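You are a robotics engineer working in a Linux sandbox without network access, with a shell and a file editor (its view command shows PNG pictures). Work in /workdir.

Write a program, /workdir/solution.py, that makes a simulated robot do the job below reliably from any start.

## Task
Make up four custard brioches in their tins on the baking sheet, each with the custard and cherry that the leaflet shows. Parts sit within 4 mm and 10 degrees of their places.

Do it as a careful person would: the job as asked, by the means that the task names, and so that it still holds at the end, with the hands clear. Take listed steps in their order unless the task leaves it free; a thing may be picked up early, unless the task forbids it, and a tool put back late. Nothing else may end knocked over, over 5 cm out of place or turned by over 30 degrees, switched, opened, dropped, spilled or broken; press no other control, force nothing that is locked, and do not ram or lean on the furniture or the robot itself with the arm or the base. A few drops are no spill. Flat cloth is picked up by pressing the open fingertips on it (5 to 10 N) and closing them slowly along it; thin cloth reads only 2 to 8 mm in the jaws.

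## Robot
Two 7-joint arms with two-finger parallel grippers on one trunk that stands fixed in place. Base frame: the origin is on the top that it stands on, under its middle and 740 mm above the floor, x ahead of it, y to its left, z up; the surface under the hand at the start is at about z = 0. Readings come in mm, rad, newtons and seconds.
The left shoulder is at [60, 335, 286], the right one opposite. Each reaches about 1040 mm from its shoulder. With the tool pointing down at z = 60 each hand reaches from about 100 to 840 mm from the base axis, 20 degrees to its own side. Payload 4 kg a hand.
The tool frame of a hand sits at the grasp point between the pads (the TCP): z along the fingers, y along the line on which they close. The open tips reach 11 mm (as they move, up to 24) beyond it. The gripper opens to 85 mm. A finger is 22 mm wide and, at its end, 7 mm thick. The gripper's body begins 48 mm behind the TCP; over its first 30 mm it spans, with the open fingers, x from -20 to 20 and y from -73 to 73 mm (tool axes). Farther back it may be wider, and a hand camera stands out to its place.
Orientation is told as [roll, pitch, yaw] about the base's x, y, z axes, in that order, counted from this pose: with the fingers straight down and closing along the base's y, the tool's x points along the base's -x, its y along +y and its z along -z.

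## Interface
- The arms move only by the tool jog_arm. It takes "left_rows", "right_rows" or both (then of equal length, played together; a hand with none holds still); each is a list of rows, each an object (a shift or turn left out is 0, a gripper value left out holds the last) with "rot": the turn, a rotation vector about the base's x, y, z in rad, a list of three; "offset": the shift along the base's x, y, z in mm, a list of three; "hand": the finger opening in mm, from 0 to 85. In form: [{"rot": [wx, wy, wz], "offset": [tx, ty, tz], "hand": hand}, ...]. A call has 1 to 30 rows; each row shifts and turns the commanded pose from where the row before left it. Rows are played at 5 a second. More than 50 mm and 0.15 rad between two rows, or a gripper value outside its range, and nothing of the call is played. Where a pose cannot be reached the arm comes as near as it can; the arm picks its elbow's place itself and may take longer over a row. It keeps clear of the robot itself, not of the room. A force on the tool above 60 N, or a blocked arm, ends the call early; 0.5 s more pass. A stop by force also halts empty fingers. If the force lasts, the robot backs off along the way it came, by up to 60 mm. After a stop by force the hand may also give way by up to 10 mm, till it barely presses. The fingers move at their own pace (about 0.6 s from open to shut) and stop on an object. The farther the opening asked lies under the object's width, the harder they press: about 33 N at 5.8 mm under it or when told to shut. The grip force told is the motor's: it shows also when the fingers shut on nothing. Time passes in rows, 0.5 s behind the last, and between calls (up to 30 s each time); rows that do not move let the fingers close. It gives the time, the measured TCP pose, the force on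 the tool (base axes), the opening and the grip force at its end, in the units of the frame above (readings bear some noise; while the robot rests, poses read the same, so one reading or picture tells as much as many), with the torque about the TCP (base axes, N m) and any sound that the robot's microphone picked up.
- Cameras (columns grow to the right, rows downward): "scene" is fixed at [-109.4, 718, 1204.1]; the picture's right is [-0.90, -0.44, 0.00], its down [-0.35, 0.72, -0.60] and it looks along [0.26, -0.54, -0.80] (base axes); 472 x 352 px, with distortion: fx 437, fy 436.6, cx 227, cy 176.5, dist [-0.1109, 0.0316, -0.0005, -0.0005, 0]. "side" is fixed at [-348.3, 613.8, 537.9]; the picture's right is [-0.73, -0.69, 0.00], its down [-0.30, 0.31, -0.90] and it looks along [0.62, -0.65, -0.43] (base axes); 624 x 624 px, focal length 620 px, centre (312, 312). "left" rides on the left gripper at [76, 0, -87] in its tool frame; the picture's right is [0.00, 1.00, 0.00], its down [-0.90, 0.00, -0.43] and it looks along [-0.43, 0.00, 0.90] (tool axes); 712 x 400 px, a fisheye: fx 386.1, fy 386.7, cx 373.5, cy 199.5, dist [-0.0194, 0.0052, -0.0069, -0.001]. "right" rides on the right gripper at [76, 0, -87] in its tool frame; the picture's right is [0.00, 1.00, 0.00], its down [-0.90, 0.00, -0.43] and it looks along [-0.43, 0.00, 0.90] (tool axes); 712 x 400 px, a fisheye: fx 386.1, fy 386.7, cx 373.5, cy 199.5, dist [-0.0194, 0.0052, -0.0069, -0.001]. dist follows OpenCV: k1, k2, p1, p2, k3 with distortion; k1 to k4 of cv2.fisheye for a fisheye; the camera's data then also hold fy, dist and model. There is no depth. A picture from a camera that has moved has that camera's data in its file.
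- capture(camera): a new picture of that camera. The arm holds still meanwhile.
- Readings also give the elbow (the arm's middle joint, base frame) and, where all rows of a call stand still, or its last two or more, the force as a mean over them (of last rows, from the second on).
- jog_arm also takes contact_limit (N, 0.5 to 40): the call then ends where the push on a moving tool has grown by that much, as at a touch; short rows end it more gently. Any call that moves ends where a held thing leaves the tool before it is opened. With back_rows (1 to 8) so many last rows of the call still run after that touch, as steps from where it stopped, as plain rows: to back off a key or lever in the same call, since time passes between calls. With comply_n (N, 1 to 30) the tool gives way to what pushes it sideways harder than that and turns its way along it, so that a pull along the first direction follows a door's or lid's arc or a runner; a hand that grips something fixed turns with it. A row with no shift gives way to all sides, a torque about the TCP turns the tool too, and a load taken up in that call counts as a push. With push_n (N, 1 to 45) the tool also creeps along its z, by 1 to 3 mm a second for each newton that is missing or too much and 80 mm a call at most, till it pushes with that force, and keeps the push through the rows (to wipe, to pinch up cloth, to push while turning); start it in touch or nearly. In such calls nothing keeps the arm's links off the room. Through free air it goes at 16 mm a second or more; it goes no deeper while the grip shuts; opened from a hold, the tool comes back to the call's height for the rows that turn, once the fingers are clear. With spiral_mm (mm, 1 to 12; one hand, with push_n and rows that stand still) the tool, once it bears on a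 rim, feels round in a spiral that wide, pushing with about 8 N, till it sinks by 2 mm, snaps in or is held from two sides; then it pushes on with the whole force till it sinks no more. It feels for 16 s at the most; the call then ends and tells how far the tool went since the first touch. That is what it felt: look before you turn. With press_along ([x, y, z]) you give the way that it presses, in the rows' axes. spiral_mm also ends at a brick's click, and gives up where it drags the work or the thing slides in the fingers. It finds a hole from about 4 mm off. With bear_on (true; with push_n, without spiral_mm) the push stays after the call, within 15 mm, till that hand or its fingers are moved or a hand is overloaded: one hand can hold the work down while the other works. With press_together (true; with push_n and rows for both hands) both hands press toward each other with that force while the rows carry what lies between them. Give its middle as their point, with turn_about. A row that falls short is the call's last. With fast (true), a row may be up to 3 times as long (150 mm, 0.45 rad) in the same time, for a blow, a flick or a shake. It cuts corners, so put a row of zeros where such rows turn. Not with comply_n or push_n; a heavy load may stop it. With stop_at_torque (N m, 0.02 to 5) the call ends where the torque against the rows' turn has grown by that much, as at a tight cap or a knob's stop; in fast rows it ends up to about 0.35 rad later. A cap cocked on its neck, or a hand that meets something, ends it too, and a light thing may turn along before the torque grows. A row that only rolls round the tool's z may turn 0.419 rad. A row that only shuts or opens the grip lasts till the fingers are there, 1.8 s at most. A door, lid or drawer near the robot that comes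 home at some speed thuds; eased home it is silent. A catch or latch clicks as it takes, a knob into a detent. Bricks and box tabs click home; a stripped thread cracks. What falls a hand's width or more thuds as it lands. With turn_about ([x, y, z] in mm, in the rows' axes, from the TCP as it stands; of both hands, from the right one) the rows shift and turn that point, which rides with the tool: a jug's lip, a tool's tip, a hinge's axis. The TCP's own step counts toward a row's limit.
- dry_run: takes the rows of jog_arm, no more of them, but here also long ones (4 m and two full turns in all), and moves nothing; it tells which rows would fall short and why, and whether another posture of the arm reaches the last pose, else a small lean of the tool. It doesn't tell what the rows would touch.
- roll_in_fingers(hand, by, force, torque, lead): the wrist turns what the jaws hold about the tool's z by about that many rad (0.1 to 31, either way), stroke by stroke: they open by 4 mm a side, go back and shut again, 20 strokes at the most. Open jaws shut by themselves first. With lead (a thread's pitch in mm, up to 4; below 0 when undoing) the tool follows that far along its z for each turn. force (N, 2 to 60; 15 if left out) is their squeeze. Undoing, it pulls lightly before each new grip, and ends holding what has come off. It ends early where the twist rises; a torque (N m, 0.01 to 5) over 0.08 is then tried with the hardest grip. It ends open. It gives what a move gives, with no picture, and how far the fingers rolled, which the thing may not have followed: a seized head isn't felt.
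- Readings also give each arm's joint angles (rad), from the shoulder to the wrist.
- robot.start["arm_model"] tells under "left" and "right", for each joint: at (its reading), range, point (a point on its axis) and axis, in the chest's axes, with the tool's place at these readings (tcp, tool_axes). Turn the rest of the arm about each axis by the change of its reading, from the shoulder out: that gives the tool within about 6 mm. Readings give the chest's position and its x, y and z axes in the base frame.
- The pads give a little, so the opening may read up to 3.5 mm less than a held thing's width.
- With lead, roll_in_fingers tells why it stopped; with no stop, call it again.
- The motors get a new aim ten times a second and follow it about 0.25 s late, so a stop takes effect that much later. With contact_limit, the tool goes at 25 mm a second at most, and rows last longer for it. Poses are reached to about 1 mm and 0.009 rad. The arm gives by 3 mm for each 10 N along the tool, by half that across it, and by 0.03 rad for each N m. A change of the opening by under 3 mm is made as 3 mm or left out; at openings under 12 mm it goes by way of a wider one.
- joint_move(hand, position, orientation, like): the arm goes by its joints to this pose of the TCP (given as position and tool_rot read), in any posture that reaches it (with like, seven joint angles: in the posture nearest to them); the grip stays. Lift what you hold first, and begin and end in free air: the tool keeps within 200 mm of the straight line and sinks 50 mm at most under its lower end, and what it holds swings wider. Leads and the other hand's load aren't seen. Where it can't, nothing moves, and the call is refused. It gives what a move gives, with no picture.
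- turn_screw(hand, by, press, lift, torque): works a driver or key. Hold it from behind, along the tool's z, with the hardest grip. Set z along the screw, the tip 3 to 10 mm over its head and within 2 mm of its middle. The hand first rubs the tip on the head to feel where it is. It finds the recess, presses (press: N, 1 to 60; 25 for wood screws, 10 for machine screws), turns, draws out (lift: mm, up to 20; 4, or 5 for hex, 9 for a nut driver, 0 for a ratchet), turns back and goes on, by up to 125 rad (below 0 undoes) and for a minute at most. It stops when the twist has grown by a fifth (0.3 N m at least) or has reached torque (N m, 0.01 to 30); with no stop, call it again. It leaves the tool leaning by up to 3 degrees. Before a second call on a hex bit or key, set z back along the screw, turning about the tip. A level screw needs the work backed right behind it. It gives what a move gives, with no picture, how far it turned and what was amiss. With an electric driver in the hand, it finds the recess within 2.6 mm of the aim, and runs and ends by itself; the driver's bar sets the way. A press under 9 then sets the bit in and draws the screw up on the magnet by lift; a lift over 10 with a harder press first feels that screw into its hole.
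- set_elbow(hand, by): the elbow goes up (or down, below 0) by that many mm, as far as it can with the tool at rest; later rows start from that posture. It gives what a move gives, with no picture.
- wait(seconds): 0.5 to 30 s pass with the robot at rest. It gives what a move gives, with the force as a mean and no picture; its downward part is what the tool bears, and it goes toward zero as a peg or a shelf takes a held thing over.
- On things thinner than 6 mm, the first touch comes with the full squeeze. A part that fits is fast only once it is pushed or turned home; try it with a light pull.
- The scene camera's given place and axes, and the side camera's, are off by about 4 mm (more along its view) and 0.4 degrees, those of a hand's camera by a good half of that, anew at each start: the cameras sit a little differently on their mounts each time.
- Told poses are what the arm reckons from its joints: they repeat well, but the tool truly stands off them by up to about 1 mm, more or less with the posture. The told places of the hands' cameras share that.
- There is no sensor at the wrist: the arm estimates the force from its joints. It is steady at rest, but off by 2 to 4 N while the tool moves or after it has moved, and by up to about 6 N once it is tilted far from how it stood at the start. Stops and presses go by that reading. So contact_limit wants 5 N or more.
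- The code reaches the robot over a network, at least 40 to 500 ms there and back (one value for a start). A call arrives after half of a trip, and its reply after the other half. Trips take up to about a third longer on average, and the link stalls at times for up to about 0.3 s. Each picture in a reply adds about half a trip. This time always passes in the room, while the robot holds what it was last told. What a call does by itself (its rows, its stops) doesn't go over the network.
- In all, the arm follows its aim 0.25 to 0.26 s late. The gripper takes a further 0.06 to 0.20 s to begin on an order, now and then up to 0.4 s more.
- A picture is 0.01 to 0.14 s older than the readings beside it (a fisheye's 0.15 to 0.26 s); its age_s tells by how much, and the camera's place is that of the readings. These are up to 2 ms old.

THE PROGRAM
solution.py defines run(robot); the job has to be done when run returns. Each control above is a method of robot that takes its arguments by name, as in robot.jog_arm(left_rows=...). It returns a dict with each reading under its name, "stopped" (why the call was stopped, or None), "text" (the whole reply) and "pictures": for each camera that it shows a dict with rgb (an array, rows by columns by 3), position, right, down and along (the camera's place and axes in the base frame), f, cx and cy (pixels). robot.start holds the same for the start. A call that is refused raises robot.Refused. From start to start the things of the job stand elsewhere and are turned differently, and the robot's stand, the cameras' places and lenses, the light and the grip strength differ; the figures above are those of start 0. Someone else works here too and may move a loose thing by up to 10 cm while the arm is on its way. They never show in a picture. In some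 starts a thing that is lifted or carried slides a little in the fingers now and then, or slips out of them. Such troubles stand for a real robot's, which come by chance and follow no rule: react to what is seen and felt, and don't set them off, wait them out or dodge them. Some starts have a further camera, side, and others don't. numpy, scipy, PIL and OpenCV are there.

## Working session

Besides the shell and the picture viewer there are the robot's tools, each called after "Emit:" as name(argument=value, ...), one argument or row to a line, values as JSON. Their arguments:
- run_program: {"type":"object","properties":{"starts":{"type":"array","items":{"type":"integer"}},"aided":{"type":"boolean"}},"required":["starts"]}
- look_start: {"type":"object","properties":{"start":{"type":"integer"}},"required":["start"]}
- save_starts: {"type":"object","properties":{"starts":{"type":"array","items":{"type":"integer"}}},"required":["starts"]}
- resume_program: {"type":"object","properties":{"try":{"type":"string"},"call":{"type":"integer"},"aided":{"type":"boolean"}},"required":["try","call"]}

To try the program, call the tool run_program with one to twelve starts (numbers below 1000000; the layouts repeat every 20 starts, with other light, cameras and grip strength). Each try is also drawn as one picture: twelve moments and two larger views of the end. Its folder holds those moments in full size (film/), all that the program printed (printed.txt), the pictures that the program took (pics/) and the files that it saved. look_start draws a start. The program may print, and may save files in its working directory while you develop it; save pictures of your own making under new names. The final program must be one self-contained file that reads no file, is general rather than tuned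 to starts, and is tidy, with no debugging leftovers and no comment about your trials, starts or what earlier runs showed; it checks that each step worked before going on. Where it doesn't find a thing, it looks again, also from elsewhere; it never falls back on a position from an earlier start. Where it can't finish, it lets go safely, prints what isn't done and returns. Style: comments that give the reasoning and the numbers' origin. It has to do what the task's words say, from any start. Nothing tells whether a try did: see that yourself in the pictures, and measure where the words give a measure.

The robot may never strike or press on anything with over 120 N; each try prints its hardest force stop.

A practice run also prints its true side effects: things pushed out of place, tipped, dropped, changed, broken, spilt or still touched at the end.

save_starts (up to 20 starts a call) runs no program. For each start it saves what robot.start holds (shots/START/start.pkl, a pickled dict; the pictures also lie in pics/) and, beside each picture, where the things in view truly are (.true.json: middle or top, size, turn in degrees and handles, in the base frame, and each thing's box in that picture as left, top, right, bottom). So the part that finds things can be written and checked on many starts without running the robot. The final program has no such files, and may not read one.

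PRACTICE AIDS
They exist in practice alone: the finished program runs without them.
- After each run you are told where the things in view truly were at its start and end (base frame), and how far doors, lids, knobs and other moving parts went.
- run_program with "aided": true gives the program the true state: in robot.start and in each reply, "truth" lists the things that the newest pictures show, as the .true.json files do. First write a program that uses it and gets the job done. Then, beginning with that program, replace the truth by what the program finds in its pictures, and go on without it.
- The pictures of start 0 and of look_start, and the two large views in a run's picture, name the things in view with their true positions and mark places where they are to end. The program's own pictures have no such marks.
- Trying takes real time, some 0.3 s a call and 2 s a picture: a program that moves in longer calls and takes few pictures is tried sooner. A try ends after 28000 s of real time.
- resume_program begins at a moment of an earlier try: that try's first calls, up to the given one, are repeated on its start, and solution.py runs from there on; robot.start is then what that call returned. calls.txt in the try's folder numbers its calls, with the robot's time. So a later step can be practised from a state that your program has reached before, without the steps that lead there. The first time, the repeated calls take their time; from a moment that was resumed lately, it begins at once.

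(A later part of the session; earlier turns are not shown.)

View /workdir/m0.png

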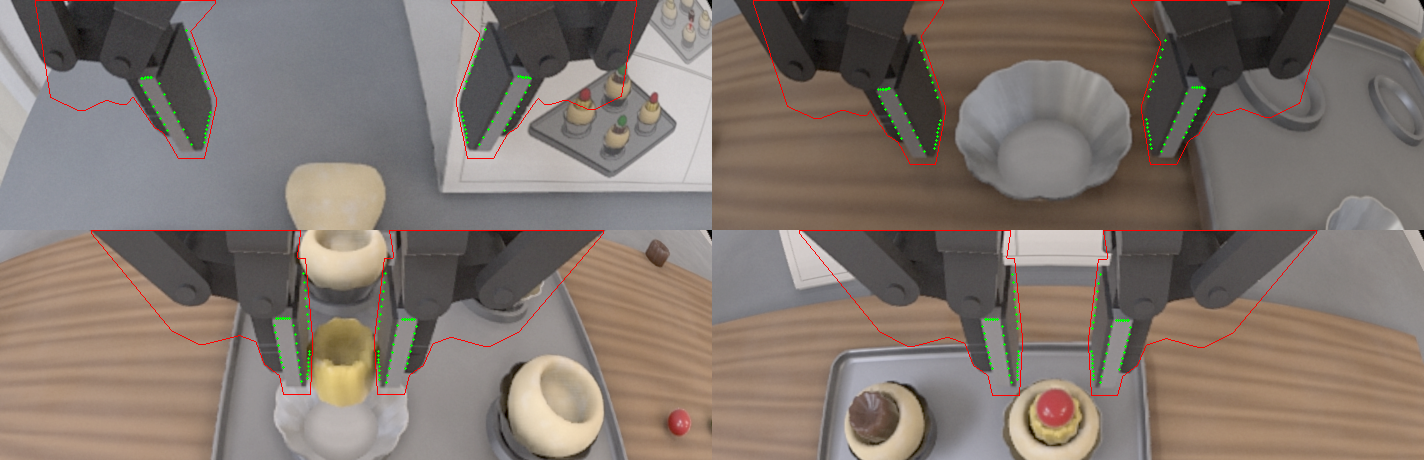

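View /workdir/m1.png

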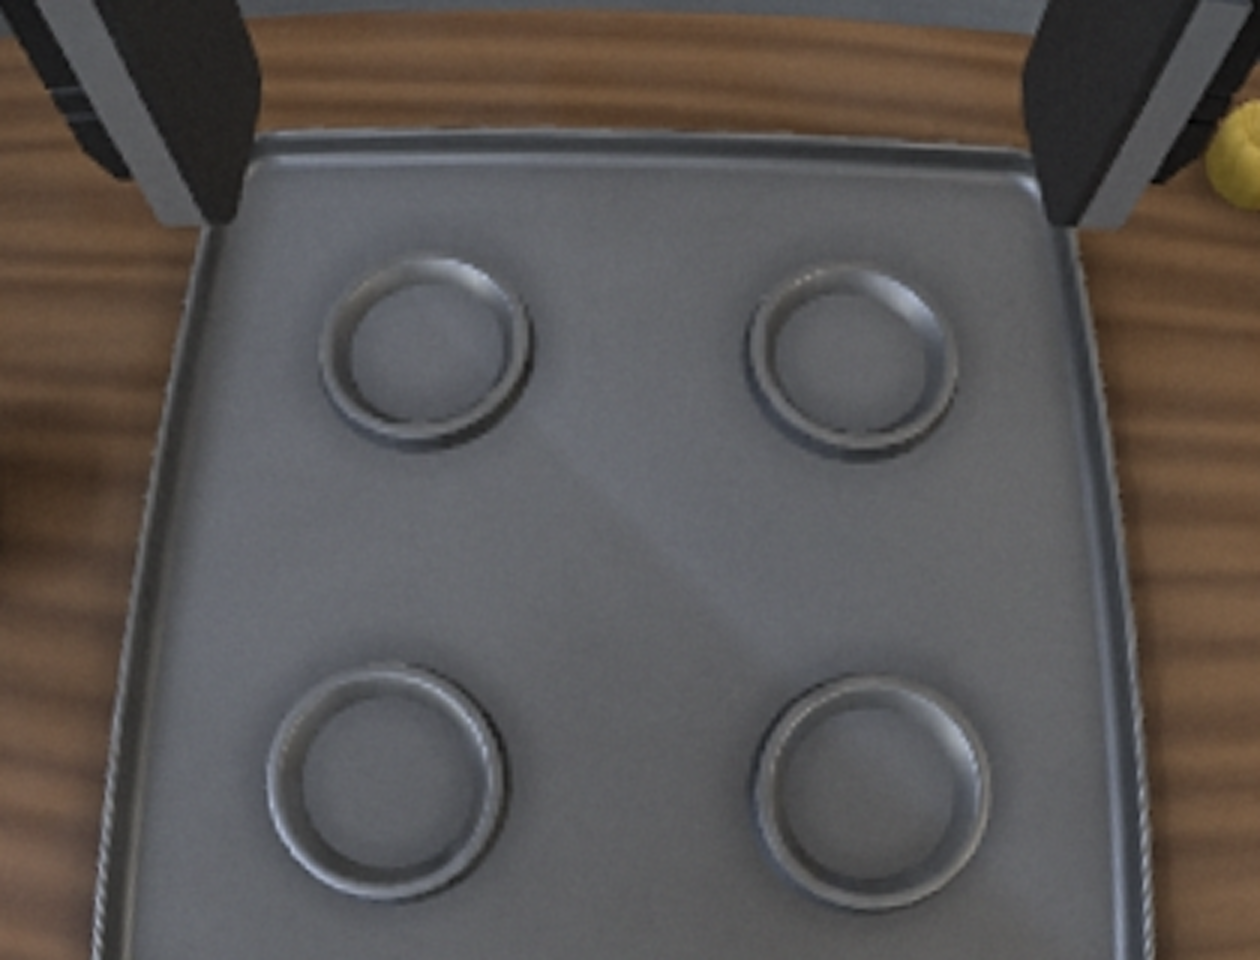

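```bash
cd /workdir && ls -la && ls src runs && cat src/a_head.py src/b_view.py
```

```text
total 1960
drwxr-xr-x  7 agent agent    4096 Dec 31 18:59 .
drwxr-xr-x 22 root  root     4096 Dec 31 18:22 ..
-rw-r--r--  1 agent agent    1299 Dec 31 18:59 dev.py
-rw-r--r--  1 agent agent     368 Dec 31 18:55 ds.py
-rw-r--r--  1 agent agent   16420 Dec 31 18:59 lib.py
-rw-r--r--  1 agent agent  858553 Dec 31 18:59 m0.png
-rw-r--r--  1 agent agent 1018214 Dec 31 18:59 m1.png
-rw-r--r--  1 agent agent     820 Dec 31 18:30 mos.py
drwxr-xr-x  2 agent agent    4096 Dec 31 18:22 pics
drwxr-xr-x 12 agent agent    4096 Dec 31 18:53 runs
drwxr-xr-x 22 agent agent    4096 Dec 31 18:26 shots
-rw-r--r--  1 agent agent    5524 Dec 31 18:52 solution.py
drwxr-xr-x  2 agent agent    4096 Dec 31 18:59 src
drwxr-xr-x  3 agent agent    4096 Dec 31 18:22 start0
-rw-r--r--  1 agent agent     653 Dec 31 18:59 t1.py
-rw-r--r--  1 agent agent    2911 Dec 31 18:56 t_col.py
-rw-r--r--  1 agent agent     597 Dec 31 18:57 t_cus.py
-rw-r--r--  1 agent agent    1875 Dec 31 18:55 t_fing.py
-rw-r--r--  1 agent agent     503 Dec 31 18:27 tab.py
-rw-r--r--  1 agent agent   29518 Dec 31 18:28 tab.txt
runs:
002_start4
003_start4
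004_start4
005_start10
006_start21
006_start26
006_start28
006_start31
006_start33
006_start36

src:
a_head.py
b_view.py
x_base.py
x_data.py
x_grip.py
"""Make up four custard brioches on the ringed baking sheet, in the leaflet's order.

The hand cameras survey the board and fit a solid of revolution to every part. Each part is looked
at again from close by, stood up first if it has tipped over, gripped just under its width, measured
in the fingers, set into its seat and checked there. Units are mm, rad and N, in the base frame.
"""
from dataclasses import dataclass, field

import cv2
import numpy as np
from scipy.spatial.transform import Rotation

UP = np.array([0.0, 0.0, 1.0])
DOWN_AXES = np.diag([-1.0, 1.0, -1.0])  # the tool's axes at roll = pitch = yaw = 0


def unit(v):
    return v / (np.linalg.norm(v, axis=-1, keepdims=True) + 1e-12)


def turn(rotvec):
    return Rotation.from_rotvec(rotvec).as_matrix()


def level(angle):
    """The level unit vector with this heading."""
    return np.array([np.cos(angle), np.sin(angle), 0.0])


def wrap(angle):
    return (angle + np.pi) % (2 * np.pi) - np.pi


def frame_about(axis):
    """Some right-handed frame (as columns) whose z is this axis."""
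    x = unit(np.cross([0.0, 1.0, 0.0] if abs(axis[1]) < 0.9 else [1.0, 0.0, 0.0], axis))
    return np.column_stack([x, np.cross(axis, x), axis])


def circle(radius, z, count):
    a = np.arange(count) * 2 * np.pi / count
    return np.column_stack([radius * np.cos(a), radius * np.sin(a), np.full(count, float(z))])


def ramp(x, zero, one):
    """0 at `zero`, 1 at `one`, straight between: a soft threshold in either direction."""
    return np.clip((x - zero) / (one - zero), 0.0, 1.0)


# ---------------------------------------------------------------------------------------- the hand

CAMERA_AT = np.array([76.0, 0.0, -87.0])  # the hand camera in the tool frame, as specified
CAMERA_ALONG = unit(np.array([-0.43, 0.0, 0.90]))


def tip_reach(opening):
    """How far the tips stand beyond the TCP. They swing on 57 mm links: 24 shut, 11 wide open."""
    return 24.2 - 57.15 + np.sqrt(57.15 ** 2 - (opening / 2 - 5.3) ** 2)


def finger_blocks(opening):
    """Pad, finger back, knuckle and links of both fingers, each as the corners of a convex block.

    The pad is the specified 22 x 7 mm; the rest is traced from the hand camera's view of it.
    """
    y, z = opening / 2, tip_reach(opening)
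    sections = [
        (11.0, [(y, z), (y + 7, z), (y + 7, z - 38), (y, z - 38)]),
        (7.0, [(y + 7, z - 4), (y + 12, z - 12), (y + 14, z - 38), (y + 7, z - 38)]),
        (19.5, [(y + 2, z - 43), (y + 7, z - 38), (y + 13, z - 42), (19, -66), (7, -66)]),
        (14.0, [(y + 7, z - 38), (y + 27, z - 32), (y + 33, z - 39), (58, -66), (40, -66)]),
    ]
    return [np.array([(sx * half, sy * a, b) for a, b in outline for sx in (-1, 1)])
            for half, outline in sections for sy in (-1, 1)]


# ---------------------------------------------------------------------------------------- pictures

class View:
    """A hand camera's picture: its geometry, its colours and the edges in it."""

    def __init__(self, picture, tool_at, tool_axes, opening, mount):
        self.picture, self.opening = picture, opening
        self.tool_at, self.tool_axes = tool_at, tool_axes
        self.set_mount(mount)
        rgb = picture["rgb"].astype(np.float32)
        self.rgb = cv2.GaussianBlur(rgb, (0, 0), 0.8)
        self._balance(np.log(cv2.GaussianBlur(rgb, (0, 0), 1.1) + 6))
        self._likeness = {}

    def set_mount(self, mount):
        """Place the camera: as told, plus the correction `mount` (a shift and a turn, tool axes)."""
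        p = self.picture
        self.eye = p["position"] + self.tool_axes @ mount[:3]
        self.axes = np.array([p["right"], p["down"], p["along"]]) @ turn(self.tool_axes @ mount[3:]).T
        hidden = np.zeros(p["rgb"].shape[:2], np.uint8)
        for block in finger_blocks(self.opening):
            hull = cv2.convexHull(self.project(self.tool_at + block @ self.tool_axes.T).round().astype(np.int32))
            cv2.fillConvexPoly(hidden, hull, 1)
        self.clear = cv2.dilate(hidden, np.ones((7, 7), np.uint8)) == 0

    def _balance(self, log):
        """Brightness, hue and saturation from log colour ratios, with the board as the reference.

        The board is the commonest warm colour in every view. Against neutral grey its ratios are
        R/G = e^0.27 and G/B = e^0.28, which takes out each camera's cast and exposure.
        """
        red, yellow, light = log[..., 0] - log[..., 1], log[..., 1] - log[..., 2], log.mean(axis=2)
        wood = (red > 0.17) & (red < 0.5) & (yellow > 0.1) & (yellow < 0.5)
        if wood.sum() > 4000:
            red, yellow = red - np.median(red[wood]) + 0.27, yellow - np.median(yellow[wood]) + 0.28
            self.light = light - np.median(light[wood])
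        else:
            self.light = light - np.median(light) + 0.2  # the grey top is that much lighter
        self.hue = np.degrees(np.arctan2(yellow, red))
        self.tint = np.hypot(red, yellow)

    def likeness(self, colour):
        """How much each pixel looks like this colour, from 0 to 1.

        Measured hue and tint: red 1 deg, 1.1; chocolate 30, 0.33; wood 47, 0.39; dough 66, 0.3;
        vanilla 75, 0.75; green 130, 0.9; metal and table top under 0.1. The limits lie midway.
        """
        if colour not in self._likeness:
            h, t, light = self.hue, self.tint, self.light
            rules = {
                "red": lambda: ramp(abs(h), 24, 14) * ramp(t, 0.35, 0.6),
                "green": lambda: ramp(h, 92, 108) * ramp(t, 0.2, 0.4),
                "vanilla": lambda: ramp(abs(h - 78), 19, 12) * ramp(t, 0.45, 0.6),
                "dough": lambda: ramp(abs(h - 70), 17, 11) * ramp(t, 0.11, 0.19) * ramp(t, 0.62, 0.5),
                "chocolate": lambda: (ramp(abs(h - 20), 23, 16) * ramp(t, 0.09, 0.17) * ramp(t, 0.7, 0.55)
                                      * ramp(light, 0.25, 0.0)),
                "wood": lambda: ramp(abs(h - 46), 13, 8) * ramp(t, 0.15, 0.25) * ramp(t, 0.65, 0.55),
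                "black": lambda: ramp(t, 0.27, 0.17) * ramp(light, -0.2, -0.5),
                "silver": lambda: ramp(t, 0.24, 0.12) * ramp(light, -0.6, -0.3),
                "grey": lambda: ramp(t, 0.24, 0.12),
            }
            self._likeness[colour] = rules[colour]().astype(np.float32)
        return self._likeness[colour]

    def project(self, points):
        """Pixels of these points (OpenCV's fisheye model)."""
        p = self.picture
        q = (points - self.eye) @ self.axes.T
        off = np.hypot(q[..., 0], q[..., 1]) + 1e-9
        angle = np.minimum(np.arctan2(off, q[..., 2]), 1.35)  # the lens model folds back past this
        k, a2 = p["dist"], angle * angle
        scale = angle * (1 + a2 * (k[0] + a2 * (k[1] + a2 * (k[2] + a2 * k[3])))) / off
        return np.stack([p["f"] * scale * q[..., 0] + p["cx"], p["fy"] * scale * q[..., 1] + p["cy"]], axis=-1)

    def ray(self, pixel):
        p = self.picture
        lens = np.array([[p["f"], 0, p["cx"]], [0, p["fy"], p["cy"]], [0, 0, 1.0]])
        flat = cv2.fisheye.undistortPoints(np.array([[pixel]], float), lens, np.array(p["dist"], float))
        return unit(np.append(flat[0, 0], 1.0) @ self.axes)

    def sees(self, pixels, past_fingers=True):
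        """Which pixels lie well inside the picture and, if asked, clear of the fingers."""
        rows, cols = self.clear.shape
        u, v = pixels[..., 0], pixels[..., 1]
        inside = (u > 10) & (u < cols - 11) & (v > 4) & (v < rows - 5)
        if not past_fingers:
            return inside
        return inside & self.clear[np.clip(v, 0, rows - 1).astype(int), np.clip(u, 0, cols - 1).astype(int)]

    @staticmethod
    def sample(image, pixels):
        pixels = np.atleast_3d(pixels).astype(np.float32) if pixels.ndim == 3 else pixels[None].astype(np.float32)
        return cv2.remap(image, pixels, None, cv2.INTER_LINEAR, borderMode=cv2.BORDER_REPLICATE)

    def find_edges(self, edges, reach):
        """Search across each model edge for the picture's edge.

        Returns the offsets along the normals (mm), each find's strength (0 to 1) and mm per pixel.
        """
        start = self.project(edges.points)
        across = self.project(edges.points + edges.normals) - start
        grain = 1 / np.linalg.norm(across, axis=1)
        half = int(np.clip(np.ceil(reach / np.median(grain)), 3, 30))
        steps = np.arange(-half - 3, half + 4, dtype=float)
        pixels = start[:, None] + steps[:, None] * unit(across)[:, None]
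        rgb = self.sample(self.rgb, pixels)
        step = (rgb[:, 4:-2] - rgb[:, 2:-4]) / (rgb.mean(axis=(1, 2))[:, None, None] + 12)
        lighter = step.mean(axis=2)
        # Colour steps count double: shadows and wood grain change little but the brightness.
        contrast = np.sqrt(lighter ** 2 + 4 * (step[..., 0] - step[..., 1]) ** 2
                           + 4 * (step[..., 1] - step[..., 2]) ** 2)
        peak = np.zeros_like(contrast, bool)
        peak[:, 1:-1] = (contrast[:, 1:-1] >= contrast[:, :-2]) & (contrast[:, 1:-1] > contrast[:, 2:])
        strength = peak * contrast ** 2 / (contrast ** 2 + edges.faint ** 2)
        strength *= np.where(edges.lighter[:, None] * lighter < 0, 0.1, 1.0)
        if edges.colour:
            like = self.sample(self.likeness(edges.colour), pixels)
            fits = like[:, :-6] * (1 - edges.stands_out * like[:, 6:])
            strength *= np.where(edges.outer[:, None], 0.2 + 0.8 * fits, 1.0)
        offsets = steps[3:-3] * grain[:, None]
        best = np.argmax(strength * np.exp(-0.5 * (offsets / np.maximum(reach, 2 * grain[:, None])) ** 2), axis=1)
        line, best = np.arange(len(best)), np.clip(best, 1, 2 * half - 1)
        a, b, c = (contrast[line, best + k] for k in (-1, 0, 1))
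        between = np.clip(0.5 * (a - c) / np.minimum(a - 2 * b + c, -1e-6), -0.5, 0.5)
        return offsets[line, best] + between * grain, strength[line, best], grain


@dataclass
class Edges:
    """Points on a model's visible edges, with normals square to the line of sight."""
    points: np.ndarray
    normals: np.ndarray
    outer: np.ndarray  # on the silhouette, so that the thing's colour ends there
    lighter: np.ndarray  # +1 or -1 where the picture has to get lighter or darker along the normal
    colour: str = ""
    stands_out: float = 1.0  # 0 for a colour that the background may have as well
    faint: float = 0.1  # the contrast that counts half; about three times the cameras' grain

    def only(self, keep):
        return Edges(self.points[keep], self.normals[keep], self.outer[keep], self.lighter[keep],
                     self.colour, self.stands_out, self.faint)


def silhouette(cloud, eye, count):
    """Evenly spread points and outward normals on the outline of a convex cloud, seen from `eye`."""
    sight = cloud - eye
    flat = sight @ frame_about(unit(sight.mean(axis=0)))
    flat = flat[:, :2] / np.maximum(flat[:, 2:], 1.0)
    ring = cv2.convexHull(flat.astype(np.float32), returnPoints=False)[:, 0]
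    ring = np.append(ring, ring[0])
    run = np.append(0, np.cumsum(np.linalg.norm(np.diff(flat[ring], axis=0), axis=1)))
    at = (np.arange(count) + 0.5) * run[-1] / count
    side = np.searchsorted(run, at) - 1
    a, b = cloud[ring[side]], cloud[ring[side + 1]]
    points = a + (b - a) * ((at - run[side]) / (run[side + 1] - run[side]))[:, None]
    normals = unit(np.cross(b - a, points - eye))
    return points, normals * np.sign(np.sum(normals * (points - cloud.mean(axis=0)), axis=1))[:, None]


def across_sight(points, tangents, outward, eye):
    """Normals of a drawn edge: square to it and to the line of sight, on the `outward` side."""
    normals = unit(np.cross(tangents, points - eye))
    return normals * np.where(np.sum(normals * outward, axis=1) < 0, -1, 1)[:, None]


def fit_edges(edges_of, centre, axes, views, priors, reaches):
    """Shift and turn a rigid model until its edges lie on those in the views.

    `edges_of(centre, axes, view)` gives the visible edges; `priors(centre, axes)` gives what else is
    known, as rows (six slopes, wanted change, tolerance). `reaches` are the shrinking search widths.
    Returns the centre, the axes and, for each view, the edge length seen and the share of it found.
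    """
    for reach in reaches:
        slopes, offsets, weights, grains, owner = [], [], [], [], []
        for k, view in enumerate(views):
            edges = edges_of(centre, axes, view)
            if len(edges.points) >= 8:
                offset, strength, grain = view.find_edges(edges, reach)
                slopes.append(np.hstack([edges.normals, np.cross(edges.points - centre, edges.normals)]))
                offsets.append(offset), weights.append(strength), grains.append(grain)
                owner.append(np.full(len(offset), k))
        if not slopes:
            return centre, axes, np.zeros(len(views)), np.zeros(len(views))
        slope, offset, strength, grain, owner = map(np.concatenate, (slopes, offsets, weights, grains, owner))
        known = np.array([[*row, want] / np.float64(tolerance) for row, want, tolerance in priors(centre, axes)])
        noise = 0.35 + 0.8 * grain  # flutes and lumps, plus most of a pixel
        move = np.zeros(6)
        for _ in range(4):
            miss = (offset - slope @ move) / np.maximum(noise, reach / 3)
            weight = strength / (1 + miss ** 2) ** 2 / noise ** 2 / 3  # neighbours err alike in threes
            normal = slope.T @ (slope * weight[:, None]) + known[:, :6].T @ known[:, :6]
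            move = np.linalg.solve(normal + np.diag([1e-3] * 3 + [2.0] * 3),
                                   slope.T @ (weight * offset) + known[:, :6].T @ known[:, 6])
        centre, axes = centre + move[:3], turn(move[3:]) @ axes
    found = strength * np.exp(-0.5 * ((offset - slope @ move) / noise) ** 2)
    seen = np.bincount(owner, minlength=len(views)).astype(float)
    return centre, axes, seen, np.bincount(owner, found, len(views)) / np.maximum(seen, 1)


def keep_shift(direction, change, tolerance):
    return [*direction, 0, 0, 0], change, tolerance


def keep_turn(direction, change, tolerance):
    return [0, 0, 0, *direction], change, tolerance


def pad_edges(centre, axes, view):
    """The edges of both pads: the light strip on their near side and their dark far outline."""
    y, z = view.opening / 2, tip_reach(view.opening)
    lines = [  # from, to, outward, and whether the picture gets lighter that way
        ((11, y + 1.3, z - 34), (11, y + 1.3, z - 6), (0, 1, 0), 1),
        ((11, y + 6.5, z - 34), (11, y + 6.5, z - 14), (0, 1, 0), -1),
        ((11, y + 2.3, z - 36.7), (11, y + 5.5, z - 36.7), (0, 0, 1), 1),
        ((-11, y, z - 33), (-11, y, z - 7), (-1, 0, 0), 1),
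        ((-6, y, z), (6, y, z), (0, 0, 1), 1),
    ]
    rows = []
    for a, b, outward, lighter in lines:
        for mirror in (np.array([1, 1, 1]), np.array([1, -1, 1])):
            rows += [[*p * mirror, *np.subtract(b, a) * mirror, *outward * mirror, lighter]
                     for p in np.linspace(a, b, 8)]
    rows = np.array(rows, float)
    points = centre + rows[:, :3] @ axes.T
    normals = across_sight(points, rows[:, 3:6] @ axes.T, rows[:, 6:9] @ axes.T, view.eye)
    edges = Edges(points, normals, np.zeros(len(rows), bool), rows[:, 9], faint=0.15)
    return edges.only(view.sees(view.project(points), past_fingers=False))


def find_mount(view):
    """The correction to a hand camera's told place, from where it sees its own open fingers.

    The told place is off by about 2.5 mm and 0.25 degrees. Tying the camera to the pads removes
    that error just where it matters, at the grasp point. Returns the correction and its score.
    """
    at, axes = view.tool_at, view.tool_axes

    def priors(centre, turned):
        twist = Rotation.from_matrix(turned @ axes.T).as_rotvec()
        return [keep_turn(e, -twist @ e, 0.004) for e in np.eye(3)]

    guesses = [at + a * view.axes[0] + b * view.axes[1] for a in (-5, 0, 5) for b in (-5, 0, 5)]
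    fits = [fit_edges(pad_edges, g, axes, [view], priors, (4, 3, 2, 1, 1)) for g in guesses]
    centre, turned, _, found = max(fits, key=lambda f: f[3][0])
    # The pads seem moved by this much; in truth the camera has moved the opposite way.
    back = axes @ turned.T
    eye = at + back @ (view.eye - centre)
    return np.append(axes.T @ (eye - view.eye), axes.T @ Rotation.from_matrix(back).as_rotvec()), found[0]
```

```bash
cd /workdir && cat dev.py ds.py mos.py src/x_base.py src/x_data.py && cat tab.txt | head -80
```

```text
import ds,glob,cv2,numpy as np,pickle,time
src=''.join(open(f).read() for f in sorted(glob.glob('/workdir/src/[a-w]_*.py')))
open('/workdir/lib.py','w').write(src)
from lib import *
def tool(e):
    h=e['cam'];r=e['r'];return np.array(r[h+'_position']),Rotation.from_euler('xyz',r[h+'_tool_rot']).as_matrix()@DOWN_AXES,r[h+'_grip_width']
def views(run,verbose=False):
    L=[e for e in ds.load(run) if e['cam'] in('left','right')];M={}
    for h in ('left','right'):
        ms=[find_mount(View(e['pic'],*tool(e),np.zeros(6))) for e in [e for e in L if e['cam']==h and tool(e)[2]>60][:6]]
        A=np.array([m[0] for m in ms]);M[h]=np.median(A,0)
        if verbose: print(run[-7:],h,(M[h]*[1,1,1,1e3,1e3,1e3]).round(1),(A.std(0)*[1,1,1,1e3,1e3,1e3]).round(2),np.round([m[1] for m in ms],2))
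    for e in L: e['v']=View(e['pic'],*tool(e),M[e['cam']])
    return L
def draw(v,edges,im=None,S=1,col=(0,255,0)):
    if im is None: im=cv2.resize(v.picture['rgb'][...,::-1],None,fx=S,fy=S,interpolation=cv2.INTER_CUBIC)
    for u in v.project(edges): cv2.circle(im,tuple(((u+0.5)*S).astype(int)),1,col,-1)
    return im
def sheetpic(ims,cols,out):
    ims=list(ims)
    while len(ims)%cols: ims.append(ims[0]*0)
    cv2.imwrite(out,np.vstack([np.hstack(ims[i:i+cols]) for i in range(0,len(ims),cols)]))
import pickle,glob,cv2,numpy as np
def load(run):
    L=pickle.load(open(run+'/log.pkl','rb'))
    F=sorted((f for f in glob.glob(run+'/pics/*.png') if '/000_' not in f),key=lambda f:int(f.split('/')[-1].split('_')[0]))
    assert len(L)==len(F),(len(L),len(F))
    for e,f in zip(L,F):
        e['file']=f; e['pic']['rgb']=cv2.imread(f)[...,::-1].copy()
    return L
import sys,cv2,numpy as np,os
def mosaic(files,cols,out,scale=1.0,flip=True):
    ims=[]
    for f in files:
        im=cv2.imread(f)
        if flip and ('left' in f or 'right' in f): im=im[::-1,::-1].copy()
        im=cv2.resize(im,None,fx=scale,fy=scale,interpolation=cv2.INTER_CUBIC if scale>1 else cv2.INTER_AREA)
        cv2.putText(im,os.path.basename(f)[:-4],(5,im.shape[0]-8),0,0.5,(0,255,255),1)
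        ims.append(im)
    H=max(i.shape[0] for i in ims);W=max(i.shape[1] for i in ims)
    ims=[cv2.copyMakeBorder(i,0,H-i.shape[0],0,W-i.shape[1],0) for i in ims]
    while len(ims)%cols: ims.append(np.zeros_like(ims[0]))
    cv2.imwrite(out,np.vstack([np.hstack(ims[r:r+cols]) for r in range(0,len(ims),cols)]))
if __name__=='__main__':
    mosaic(sys.argv[4:],int(sys.argv[2]),sys.argv[1],float(sys.argv[3]))
import numpy as np, pickle, time
from scipy.spatial.transform import Rotation as Rot
DOWN=np.diag([-1.,1,-1])
SH={'left':np.array([60,335,286.]),'right':np.array([60,-335,286.])}
def att(yaw,pitch): return Rot.from_euler('xyz',[0,pitch,yaw]).as_matrix()@DOWN
def ext(w): return 24.2-57.15+np.sqrt(57.15**2-(w/2-5.3)**2)
class Bot:
    def __init__(s,robot):
        s.robot=robot; s.r=robot.start; s.truth=robot.start.get('truth'); s.log=[]
        s.pose={};s.R={}
        for h in SH:
            s.pose[h]=np.r_[s.r[h+'_position'],0,0]; s.R[h]=s.meas(h)[1]
    def meas(s,h): return np.array(s.r[h+'_position']),Rot.from_euler('xyz',s.r[h+'_tool_rot']).as_matrix()@DOWN
    def rows(s,h,ways,step=45,turn=0.14,n=None):
        a=s.pose[h];R=s.R[h];out=[]
        for b in ways:
            b=np.array(b,float);d=b-a
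            k=n or int(max(1,np.ceil(np.linalg.norm(d[:3])/step),np.ceil(np.linalg.norm(d[3:])/turn)))
            for i in range(1,k+1):
                q=a+d*i/k;Rn=att(q[3],q[4])
                out.append({'rot':[float(v) for v in Rot.from_matrix(Rn@R.T).as_rotvec()],'offset':[float(v) for v in d[:3]/k]});R=Rn
            a=b
        return out
    def dry(s,h,ways):
        r=s.robot.dry_run(**{h+'_rows':s.rows(h,ways,400,0.7)})
        s.why=r['text']; return 'every row' in r['text']
    def say(s,h,tag):
        r=s.r; print(tag,h,r[h+'_position'],r[h+'_tool_rot'],r['stopped'],r['time_s'],'w',r[h+'_grip_width'],'f',r[h+'_grip_force'],r[h+'_wrist_force'],[k+str(v) for k,v in r.items() if 'sound' in k or 'hear' in k])
    def go(s,h,ways,hand=None,step=45,tag=None,settle=0,**k):
        rows=s.rows(h,ways,step)+[{}]*settle
        if hand is not None: rows[0]['hand']=hand
        for i in range(0,len(rows),30):
            s.r=s.robot.jog_arm(**{h+'_rows':rows[i:i+30]},**k)
            if s.r['stopped']: break
        s.pose[h]=np.array(ways[-1],float); s.R[h]=att(*ways[-1][3:])
        p,R=s.meas(h)
        if s.r['stopped'] or np.linalg.norm(p-s.pose[h][:3])>4:
            s.say(h,'!!short of %s'%np.round(ways[-1],2)); s.pose[h][:3]=p; s.R[h]=R
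            return False
        if tag: s.say(h,tag)
        return True
    def both(s,l,r):
        n=max(len(s.rows('left',[l])),len(s.rows('right',[r])))
        s.r=s.robot.jog_arm(left_rows=s.rows('left',[l],n=n)+[{}],right_rows=s.rows('right',[r],n=n)+[{}])
        for h,q in (('left',l),('right',r)):
            s.pose[h]=np.array(q,float);s.R[h]=att(*q[3:])
            if np.linalg.norm(s.meas(h)[0]-q[:3])>4: s.say(h,'!!short of %s'%q); s.pose[h][:3],s.R[h]=s.meas(h)
    def grip(s,h,w,tag=None):
        s.r=s.robot.jog_arm(**{h+'_rows':[{'hand':float(w)},{}]})
        if s.r['stopped']: s.pose[h][:3],s.R[h]=s.meas(h)
        if tag: s.say(h,tag)
    def trim(s,h):
        for _ in range(3):
            e=s.pose[h][:3]-s.meas(h)[0]
            if np.linalg.norm(e[:2])<0.5: break
            s.r=s.robot.jog_arm(**{h+'_rows':[{'offset':[float(v) for v in e]}]})
    def cap(s,h,tag=''):
        r=s.robot.capture(camera=h); s.truth=r.get('truth',s.truth)
        p=r['pictures'][h]
        s.log.append({'cam':h,'tag':tag,'pic':{k:v for k,v in p.items() if k!='rgb'},'r':{k:v for k,v in s.r.items() if k not in('pictures','text','truth','arm_model')},'truth':r.get('truth'),'pose':s.pose.get(h,np.zeros(5)).copy()})
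        pickle.dump(s.log,open('log.pkl','wb'))
        return p
def reach_ok(h,q):
    w=np.array(q[:3])-309.5*att(q[3],q[4])[:,2]
    return 250<np.linalg.norm(w-SH[h])<715
PARK={'left':[330,480,260,0,0],'right':[330,-540,260,0,0]}
CAM=np.array([76,0,-87.]);AX=np.array([-0.43,0,0.903])
def lookpose(c,yaw,pitch,rng=190):
    R=att(yaw,pitch); return [*(np.array(c)-R@(CAM+rng*AX)),yaw,pitch]
def run(robot):
    b=Bot(robot)
    T=list(b.truth); sx,sy=T[0]['centre'][:2]
    for k in range(4):
        b.both([257,30+170*k,350,0,0.2],[257,-650+170*k,350,0,0.2]); b.cap('left','survey'); b.cap('right','survey')
    for k in range(3,-1,-1):
        b.both([420,30+170*k,230,0,0.2],[420,-650+170*k,230,0,0.2]); b.cap('left','survey2'); b.cap('right','survey2')
    b.both(PARK['left'],PARK['right'])
    seen={}
    for h in ('left','right'):
        b.go(h,[[sx,sy,170,0,0]],settle=1); b.cap(h,'sheet')
        its=[t for t in T[1:] if (t['centre'][1]>sy)==(h=='left')]
        its.sort(key=lambda t:abs(t['centre'][1]-sy))
        for t in its:
            odd=t['tilt']>5 or t['foot_top_z'][0]<5
            seen[t['name']]=seen.get(t['name'],0)+1
            if not odd and seen[t['name']]>1 and 'silver' not in t['name']: continue
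            c=t['centre']; sg=1 if h=='left' else -1
            for yaws in ([0,0.4*sg,-0.4*sg,0.8*sg],[1.3*sg,1.7*sg,0.9*sg],[-0.9*sg,-0.6*sg])[:3 if odd else 1]:
                done=False
                for pitch in (0,0.2,0.4,0.6,-0.3):
                    for yaw in yaws:
                        q=lookpose(c,yaw,pitch)
                        ways=[[*b.pose[h][:2],max(150,b.pose[h][2]),*b.pose[h][3:]],[*q[:2],150,yaw,pitch],q]
                        if not reach_ok(h,q): continue
                        if b.dry(h,ways):
                            b.go(h,ways,settle=1); b.cap(h,'look %s %s'%(t['name'],c)); done=True; break
                        print('dry',h,np.round(q,2),b.why[:230])
                    if done: break
                print('look',t['name'],c,t['tilt'],done,np.round(b.pose[h],2),b.r[h+'_joint angles'],b.r.get(h+" joints allow a turn about the tool's z of"))
        b.go(h,[[*b.pose[h][:2],200,*b.pose[h][3:]],PARK[h]])
== start 0 ['scene', 'right', 'left', 'side'] [443.2, 122.1, 326.3] [458.5, -292.4, 325.4] [0.0, -0.0, 285.7] 16
    black fluted tin [385.0, 245.0, 25.0] [58.0, 58.0, 25.0] 153.0 0 [12.0, 37.0]
    black fluted tin [505.0, 180.0, 25.0] [58.0, 58.0, 25.0] -53.0 0 [12.0, 37.0]
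    green candied cherry [240.0, -280.0, 21.0] [19.0, 19.0, 17.0] -90.0 0 [12.0, 29.0]
    hollowed dough ball [185.0, 147.0, 32.0] [49.0, 49.0, 40.0] 7.0 0 [12.0, 52.0]
    hollowed dough ball [276.0, -401.0, 32.0] [49.0, 49.0, 40.0] -122.0 0 [12.0, 52.0]
    hollowed dough ball [461.0, -552.0, 32.0] [49.0, 49.0, 40.0] 157.0 0 [12.0, 52.0]
    hollowed dough ball [476.0, 275.0, 32.0] [49.0, 49.0, 40.0] -15.0 0 [12.0, 52.0]
    red candied cherry [240.0, -345.0, 21.0] [19.0, 19.0, 17.0] -90.0 0 [12.0, 29.0]
    red candied cherry [300.0, -280.0, 21.0] [19.0, 19.0, 17.0] -90.0 0 [12.0, 29.0]
    ringed baking sheet [345.0, -100.0, 19.0] [220.0, 220.0, 13.0] -90.0 0 [12.0, 25.0]
    set chocolate custard [348.0, -417.0, 23.0] [26.0, 26.0, 22.0] -135.0 0 [12.0, 34.0]
    set chocolate custard [368.0, -354.0, 23.0] [26.0, 26.0, 22.0] 28.0 0 [12.0, 34.0]
    set vanilla custard [465.0, -245.0, 23.0] [26.0, 26.0, 22.0] -80.0 0 [12.0, 34.0]
    set vanilla custard [470.0, -344.0, 23.0] [26.0, 26.0, 22.0] -46.0 0 [12.0, 34.0]
    silver fluted tin [165.0, 40.0, 19.0] [58.0, 58.0, 25.0] -173.0 26 [-7.0, 44.0]
    silver fluted tin [270.0, 357.0, 25.0] [58.0, 58.0, 25.0] -177.0 0 [12.0, 37.0]
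== start 1 ['scene', 'right', 'left', 'side'] [445.0, 114.6, 282.5] [498.1, -380.5, 250.5] [-0.1, -0.1, 285.7] 16
    black fluted tin [201.0, 327.0, 25.0] [58.0, 58.0, 25.0] -89.0 0 [12.0, 37.0]
    black fluted tin [522.0, 236.0, 20.0] [58.0, 58.0, 25.0] -38.0 65 [-17.0, 58.0]
    green candied cherry [223.0, -272.0, 21.0] [19.0, 19.0, 17.0] -91.0 0 [12.0, 29.0]
    hollowed dough ball [312.0, -472.0, 32.0] [49.0, 49.0, 40.0] 37.0 0 [12.0, 52.0]
    hollowed dough ball [317.0, 307.0, 32.0] [49.0, 49.0, 40.0] -109.0 0 [12.0, 52.0]
    hollowed dough ball [474.0, 155.0, 32.0] [49.0, 49.0, 40.0] 97.0 0 [12.0, 52.0]
    hollowed dough ball [484.0, -435.0, 32.0] [49.0, 49.0, 40.0] 56.0 0 [12.0, 52.0]
    red candied cherry [222.0, -337.0, 21.0] [19.0, 19.0, 17.0] -91.0 0 [12.0, 29.0]
    red candied cherry [283.0, -273.0, 21.0] [19.0, 19.0, 17.0] -91.0 0 [12.0, 29.0]
    ringed baking sheet [331.0, -94.0, 19.0] [220.0, 220.0, 13.0] -91.0 0 [12.0, 25.0]
    set chocolate custard [287.0, -584.0, 13.0] [26.0, 26.0, 22.0] -175.0 90 [-3.0, 29.0]
    set chocolate custard [361.0, -341.0, 23.0] [26.0, 26.0, 22.0] -114.0 0 [12.0, 34.0]
    set vanilla custard [235.0, -408.0, 23.0] [26.0, 26.0, 22.0] -110.0 0 [12.0, 34.0]
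    set vanilla custard [488.0, -65.0, 23.0] [26.0, 26.0, 22.0] -7.0 0 [12.0, 34.0]
    silver fluted tin [176.0, 214.0, 25.0] [58.0, 58.0, 25.0] 11.0 0 [12.0, 37.0]
    silver fluted tin [419.0, 353.0, 25.0] [58.0, 58.0, 25.0] -58.0 0 [12.0, 37.0]
== start 2 ['scene', 'right', 'left', 'side'] [539.7, 64.0, 345.5] [441.3, -401.2, 251.3] [0.1, -0.1, 285.6] 16
    black fluted tin [237.0, 85.0, 25.0] [58.0, 58.0, 25.0] -62.0 0 [12.0, 37.0]
    black fluted tin [397.0, 275.0, 25.0] [58.0, 58.0, 25.0] 139.0 0 [12.0, 37.0]
    green candied cherry [240.0, -280.0, 21.0] [19.0, 19.0, 17.0] -90.0 0 [12.0, 29.0]
    hollowed dough ball [220.0, -494.0, 32.0] [49.0, 49.0, 40.0] -79.0 0 [12.0, 52.0]
    hollowed dough ball [303.0, -547.0, 32.0] [49.0, 49.0, 40.0] -106.0 0 [12.0, 52.0]
    hollowed dough ball [366.0, 386.0, 22.0] [49.0, 49.0, 40.0] 118.0 62 [-14.0, 58.0]
    hollowed dough ball [498.0, 194.0, 32.0] [49.0, 49.0, 40.0] -5.0 0 [12.0, 52.0]
    red candied cherry [240.0, -345.0, 21.0] [19.0, 19.0, 17.0] -90.0 0 [12.0, 29.0]
    red candied cherry [300.0, -280.0, 21.0] [19.0, 19.0, 17.0] -90.0 0 [12.0, 29.0]
    ringed baking sheet [345.0, -100.0, 19.0] [220.0, 220.0, 13.0] -90.0 0 [12.0, 25.0]
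    set chocolate custard [183.0, -305.0, 23.0] [26.0, 26.0, 22.0] 46.0 0 [12.0, 34.0]
    set chocolate custard [372.0, -331.0, 23.0] [26.0, 26.0, 22.0] -130.0 0 [12.0, 34.0]
    set vanilla custard [490.0, -73.0, 23.0] [26.0, 26.0, 22.0] -18.0 0 [12.0, 34.0]
    set vanilla custard [509.0, -375.0, 23.0] [26.0, 26.0, 22.0] 72.0 0 [12.0, 34.0]
    silver fluted tin [167.0, -39.0, 19.0] [58.0, 58.0, 25.0] 109.0 28 [-10.0, 48.0]
    silver fluted tin [249.0, 268.0, 25.0] [58.0, 58.0, 25.0] -27.0 0 [12.0, 37.0]
== start 3 ['scene', 'right', 'left', 'side'] [388.8, 245.2, 296.0] [443.4, -121.2, 315.5] [-0.1, -0.0, 285.7] 16
    black fluted tin [324.0, 257.0, 25.0] [58.0, 58.0, 25.0] 96.0 0 [12.0, 37.0]
    black fluted tin [460.0, 407.0, 25.0] [58.0, 58.0, 25.0] -52.0 0 [12.0, 37.0]
    green candied cherry [240.0, -80.0, 21.0] [19.0, 19.0, 17.0] -90.0 0 [12.0, 29.0]
    hollowed dough ball [207.0, 261.0, 32.0] [49.0, 49.0, 40.0] 137.0 0 [12.0, 52.0]
    hollowed dough ball [324.0, 424.0, 32.0] [49.0, 49.0, 40.0] 101.0 0 [12.0, 52.0]
    hollowed dough ball [452.0, -310.0, 32.0] [49.0, 49.0, 40.0] 25.0 0 [12.0, 52.0]
    hollowed dough ball [465.0, -147.0, 32.0] [49.0, 49.0, 40.0] -8.0 0 [12.0, 52.0]
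    red candied cherry [240.0, -145.0, 21.0] [19.0, 19.0, 17.0] -90.0 0 [12.0, 29.0]
    red candied cherry [300.0, -80.0, 21.0] [19.0, 19.0, 17.0] -90.0 0 [12.0, 29.0]
    ringed baking sheet [345.0, 100.0, 19.0] [220.0, 220.0, 13.0] -90.0 0 [12.0, 25.0]
    set chocolate custard [249.0, -220.0, 23.0] [26.0, 26.0, 22.0] 114.0 0 [12.0, 34.0]
    set chocolate custard [454.0, -211.0, 23.0] [26.0, 26.0, 22.0] 105.0 0 [12.0, 34.0]
    set vanilla custard [367.0, -193.0, 23.0] [26.0, 26.0, 22.0] 2.0 0 [12.0, 34.0]
    set vanilla custard [493.0, 51.0, 23.0] [26.0, 26.0, 22.0] -129.0 0 [12.0, 34.0]
    silver fluted tin [167.0, 114.0, 19.0] [58.0, 58.0, 25.0] -17.0 29 [-9.0, 47.0]
    silver fluted tin [297.0, 540.0, 25.0] [58.0, 58.0, 25.0] 170.0 0 [12.0, 37.0]
== start 4 ['scene', 'right', 'left', 'side'] [439.5, 132.9, 310.5] [404.0, -221.6, 286.6] [0.1, 0.0, 285.9] 16
    black fluted tin [185.0, 201.0, 25.0] [58.0, 58.0, 25.0] -108.0 0 [12.0, 37.0]
    black fluted tin [450.0, 355.0, 25.0] [58.0, 58.0, 25.0] 65.0 0 [12.0, 37.0]
    green candied cherry [213.0, -251.0, 21.0] [19.0, 19.0, 17.0] -89.0 0 [12.0, 29.0]
    hollowed dough ball [199.0, 308.0, 32.0] [49.0, 49.0, 40.0] 55.0 0 [12.0, 52.0]
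    hollowed dough ball [275.0, 365.0, 32.0] [49.0, 49.0, 40.0] -74.0 0 [12.0, 52.0]
    hollowed dough ball [379.0, -370.0, 32.0] [49.0, 49.0, 40.0] 89.0 0 [12.0, 52.0]
    hollowed dough ball [470.0, -464.0, 32.0] [49.0, 49.0, 40.0] 39.0 0 [12.0, 52.0]
    red candied cherry [215.0, -316.0, 21.0] [19.0, 19.0, 17.0] -89.0 0 [12.0, 29.0]
    red candied cherry [273.0, -250.0, 21.0] [19.0, 19.0, 17.0] -89.0 0 [12.0, 29.0]
    ringed baking sheet [314.0, -69.0, 19.0] [220.0, 220.0, 13.0] -89.0 0 [12.0, 25.0]
    set chocolate custard [170.0, -262.0, 23.0] [26.0, 26.0, 22.0] 125.0 0 [12.0, 34.0]
```

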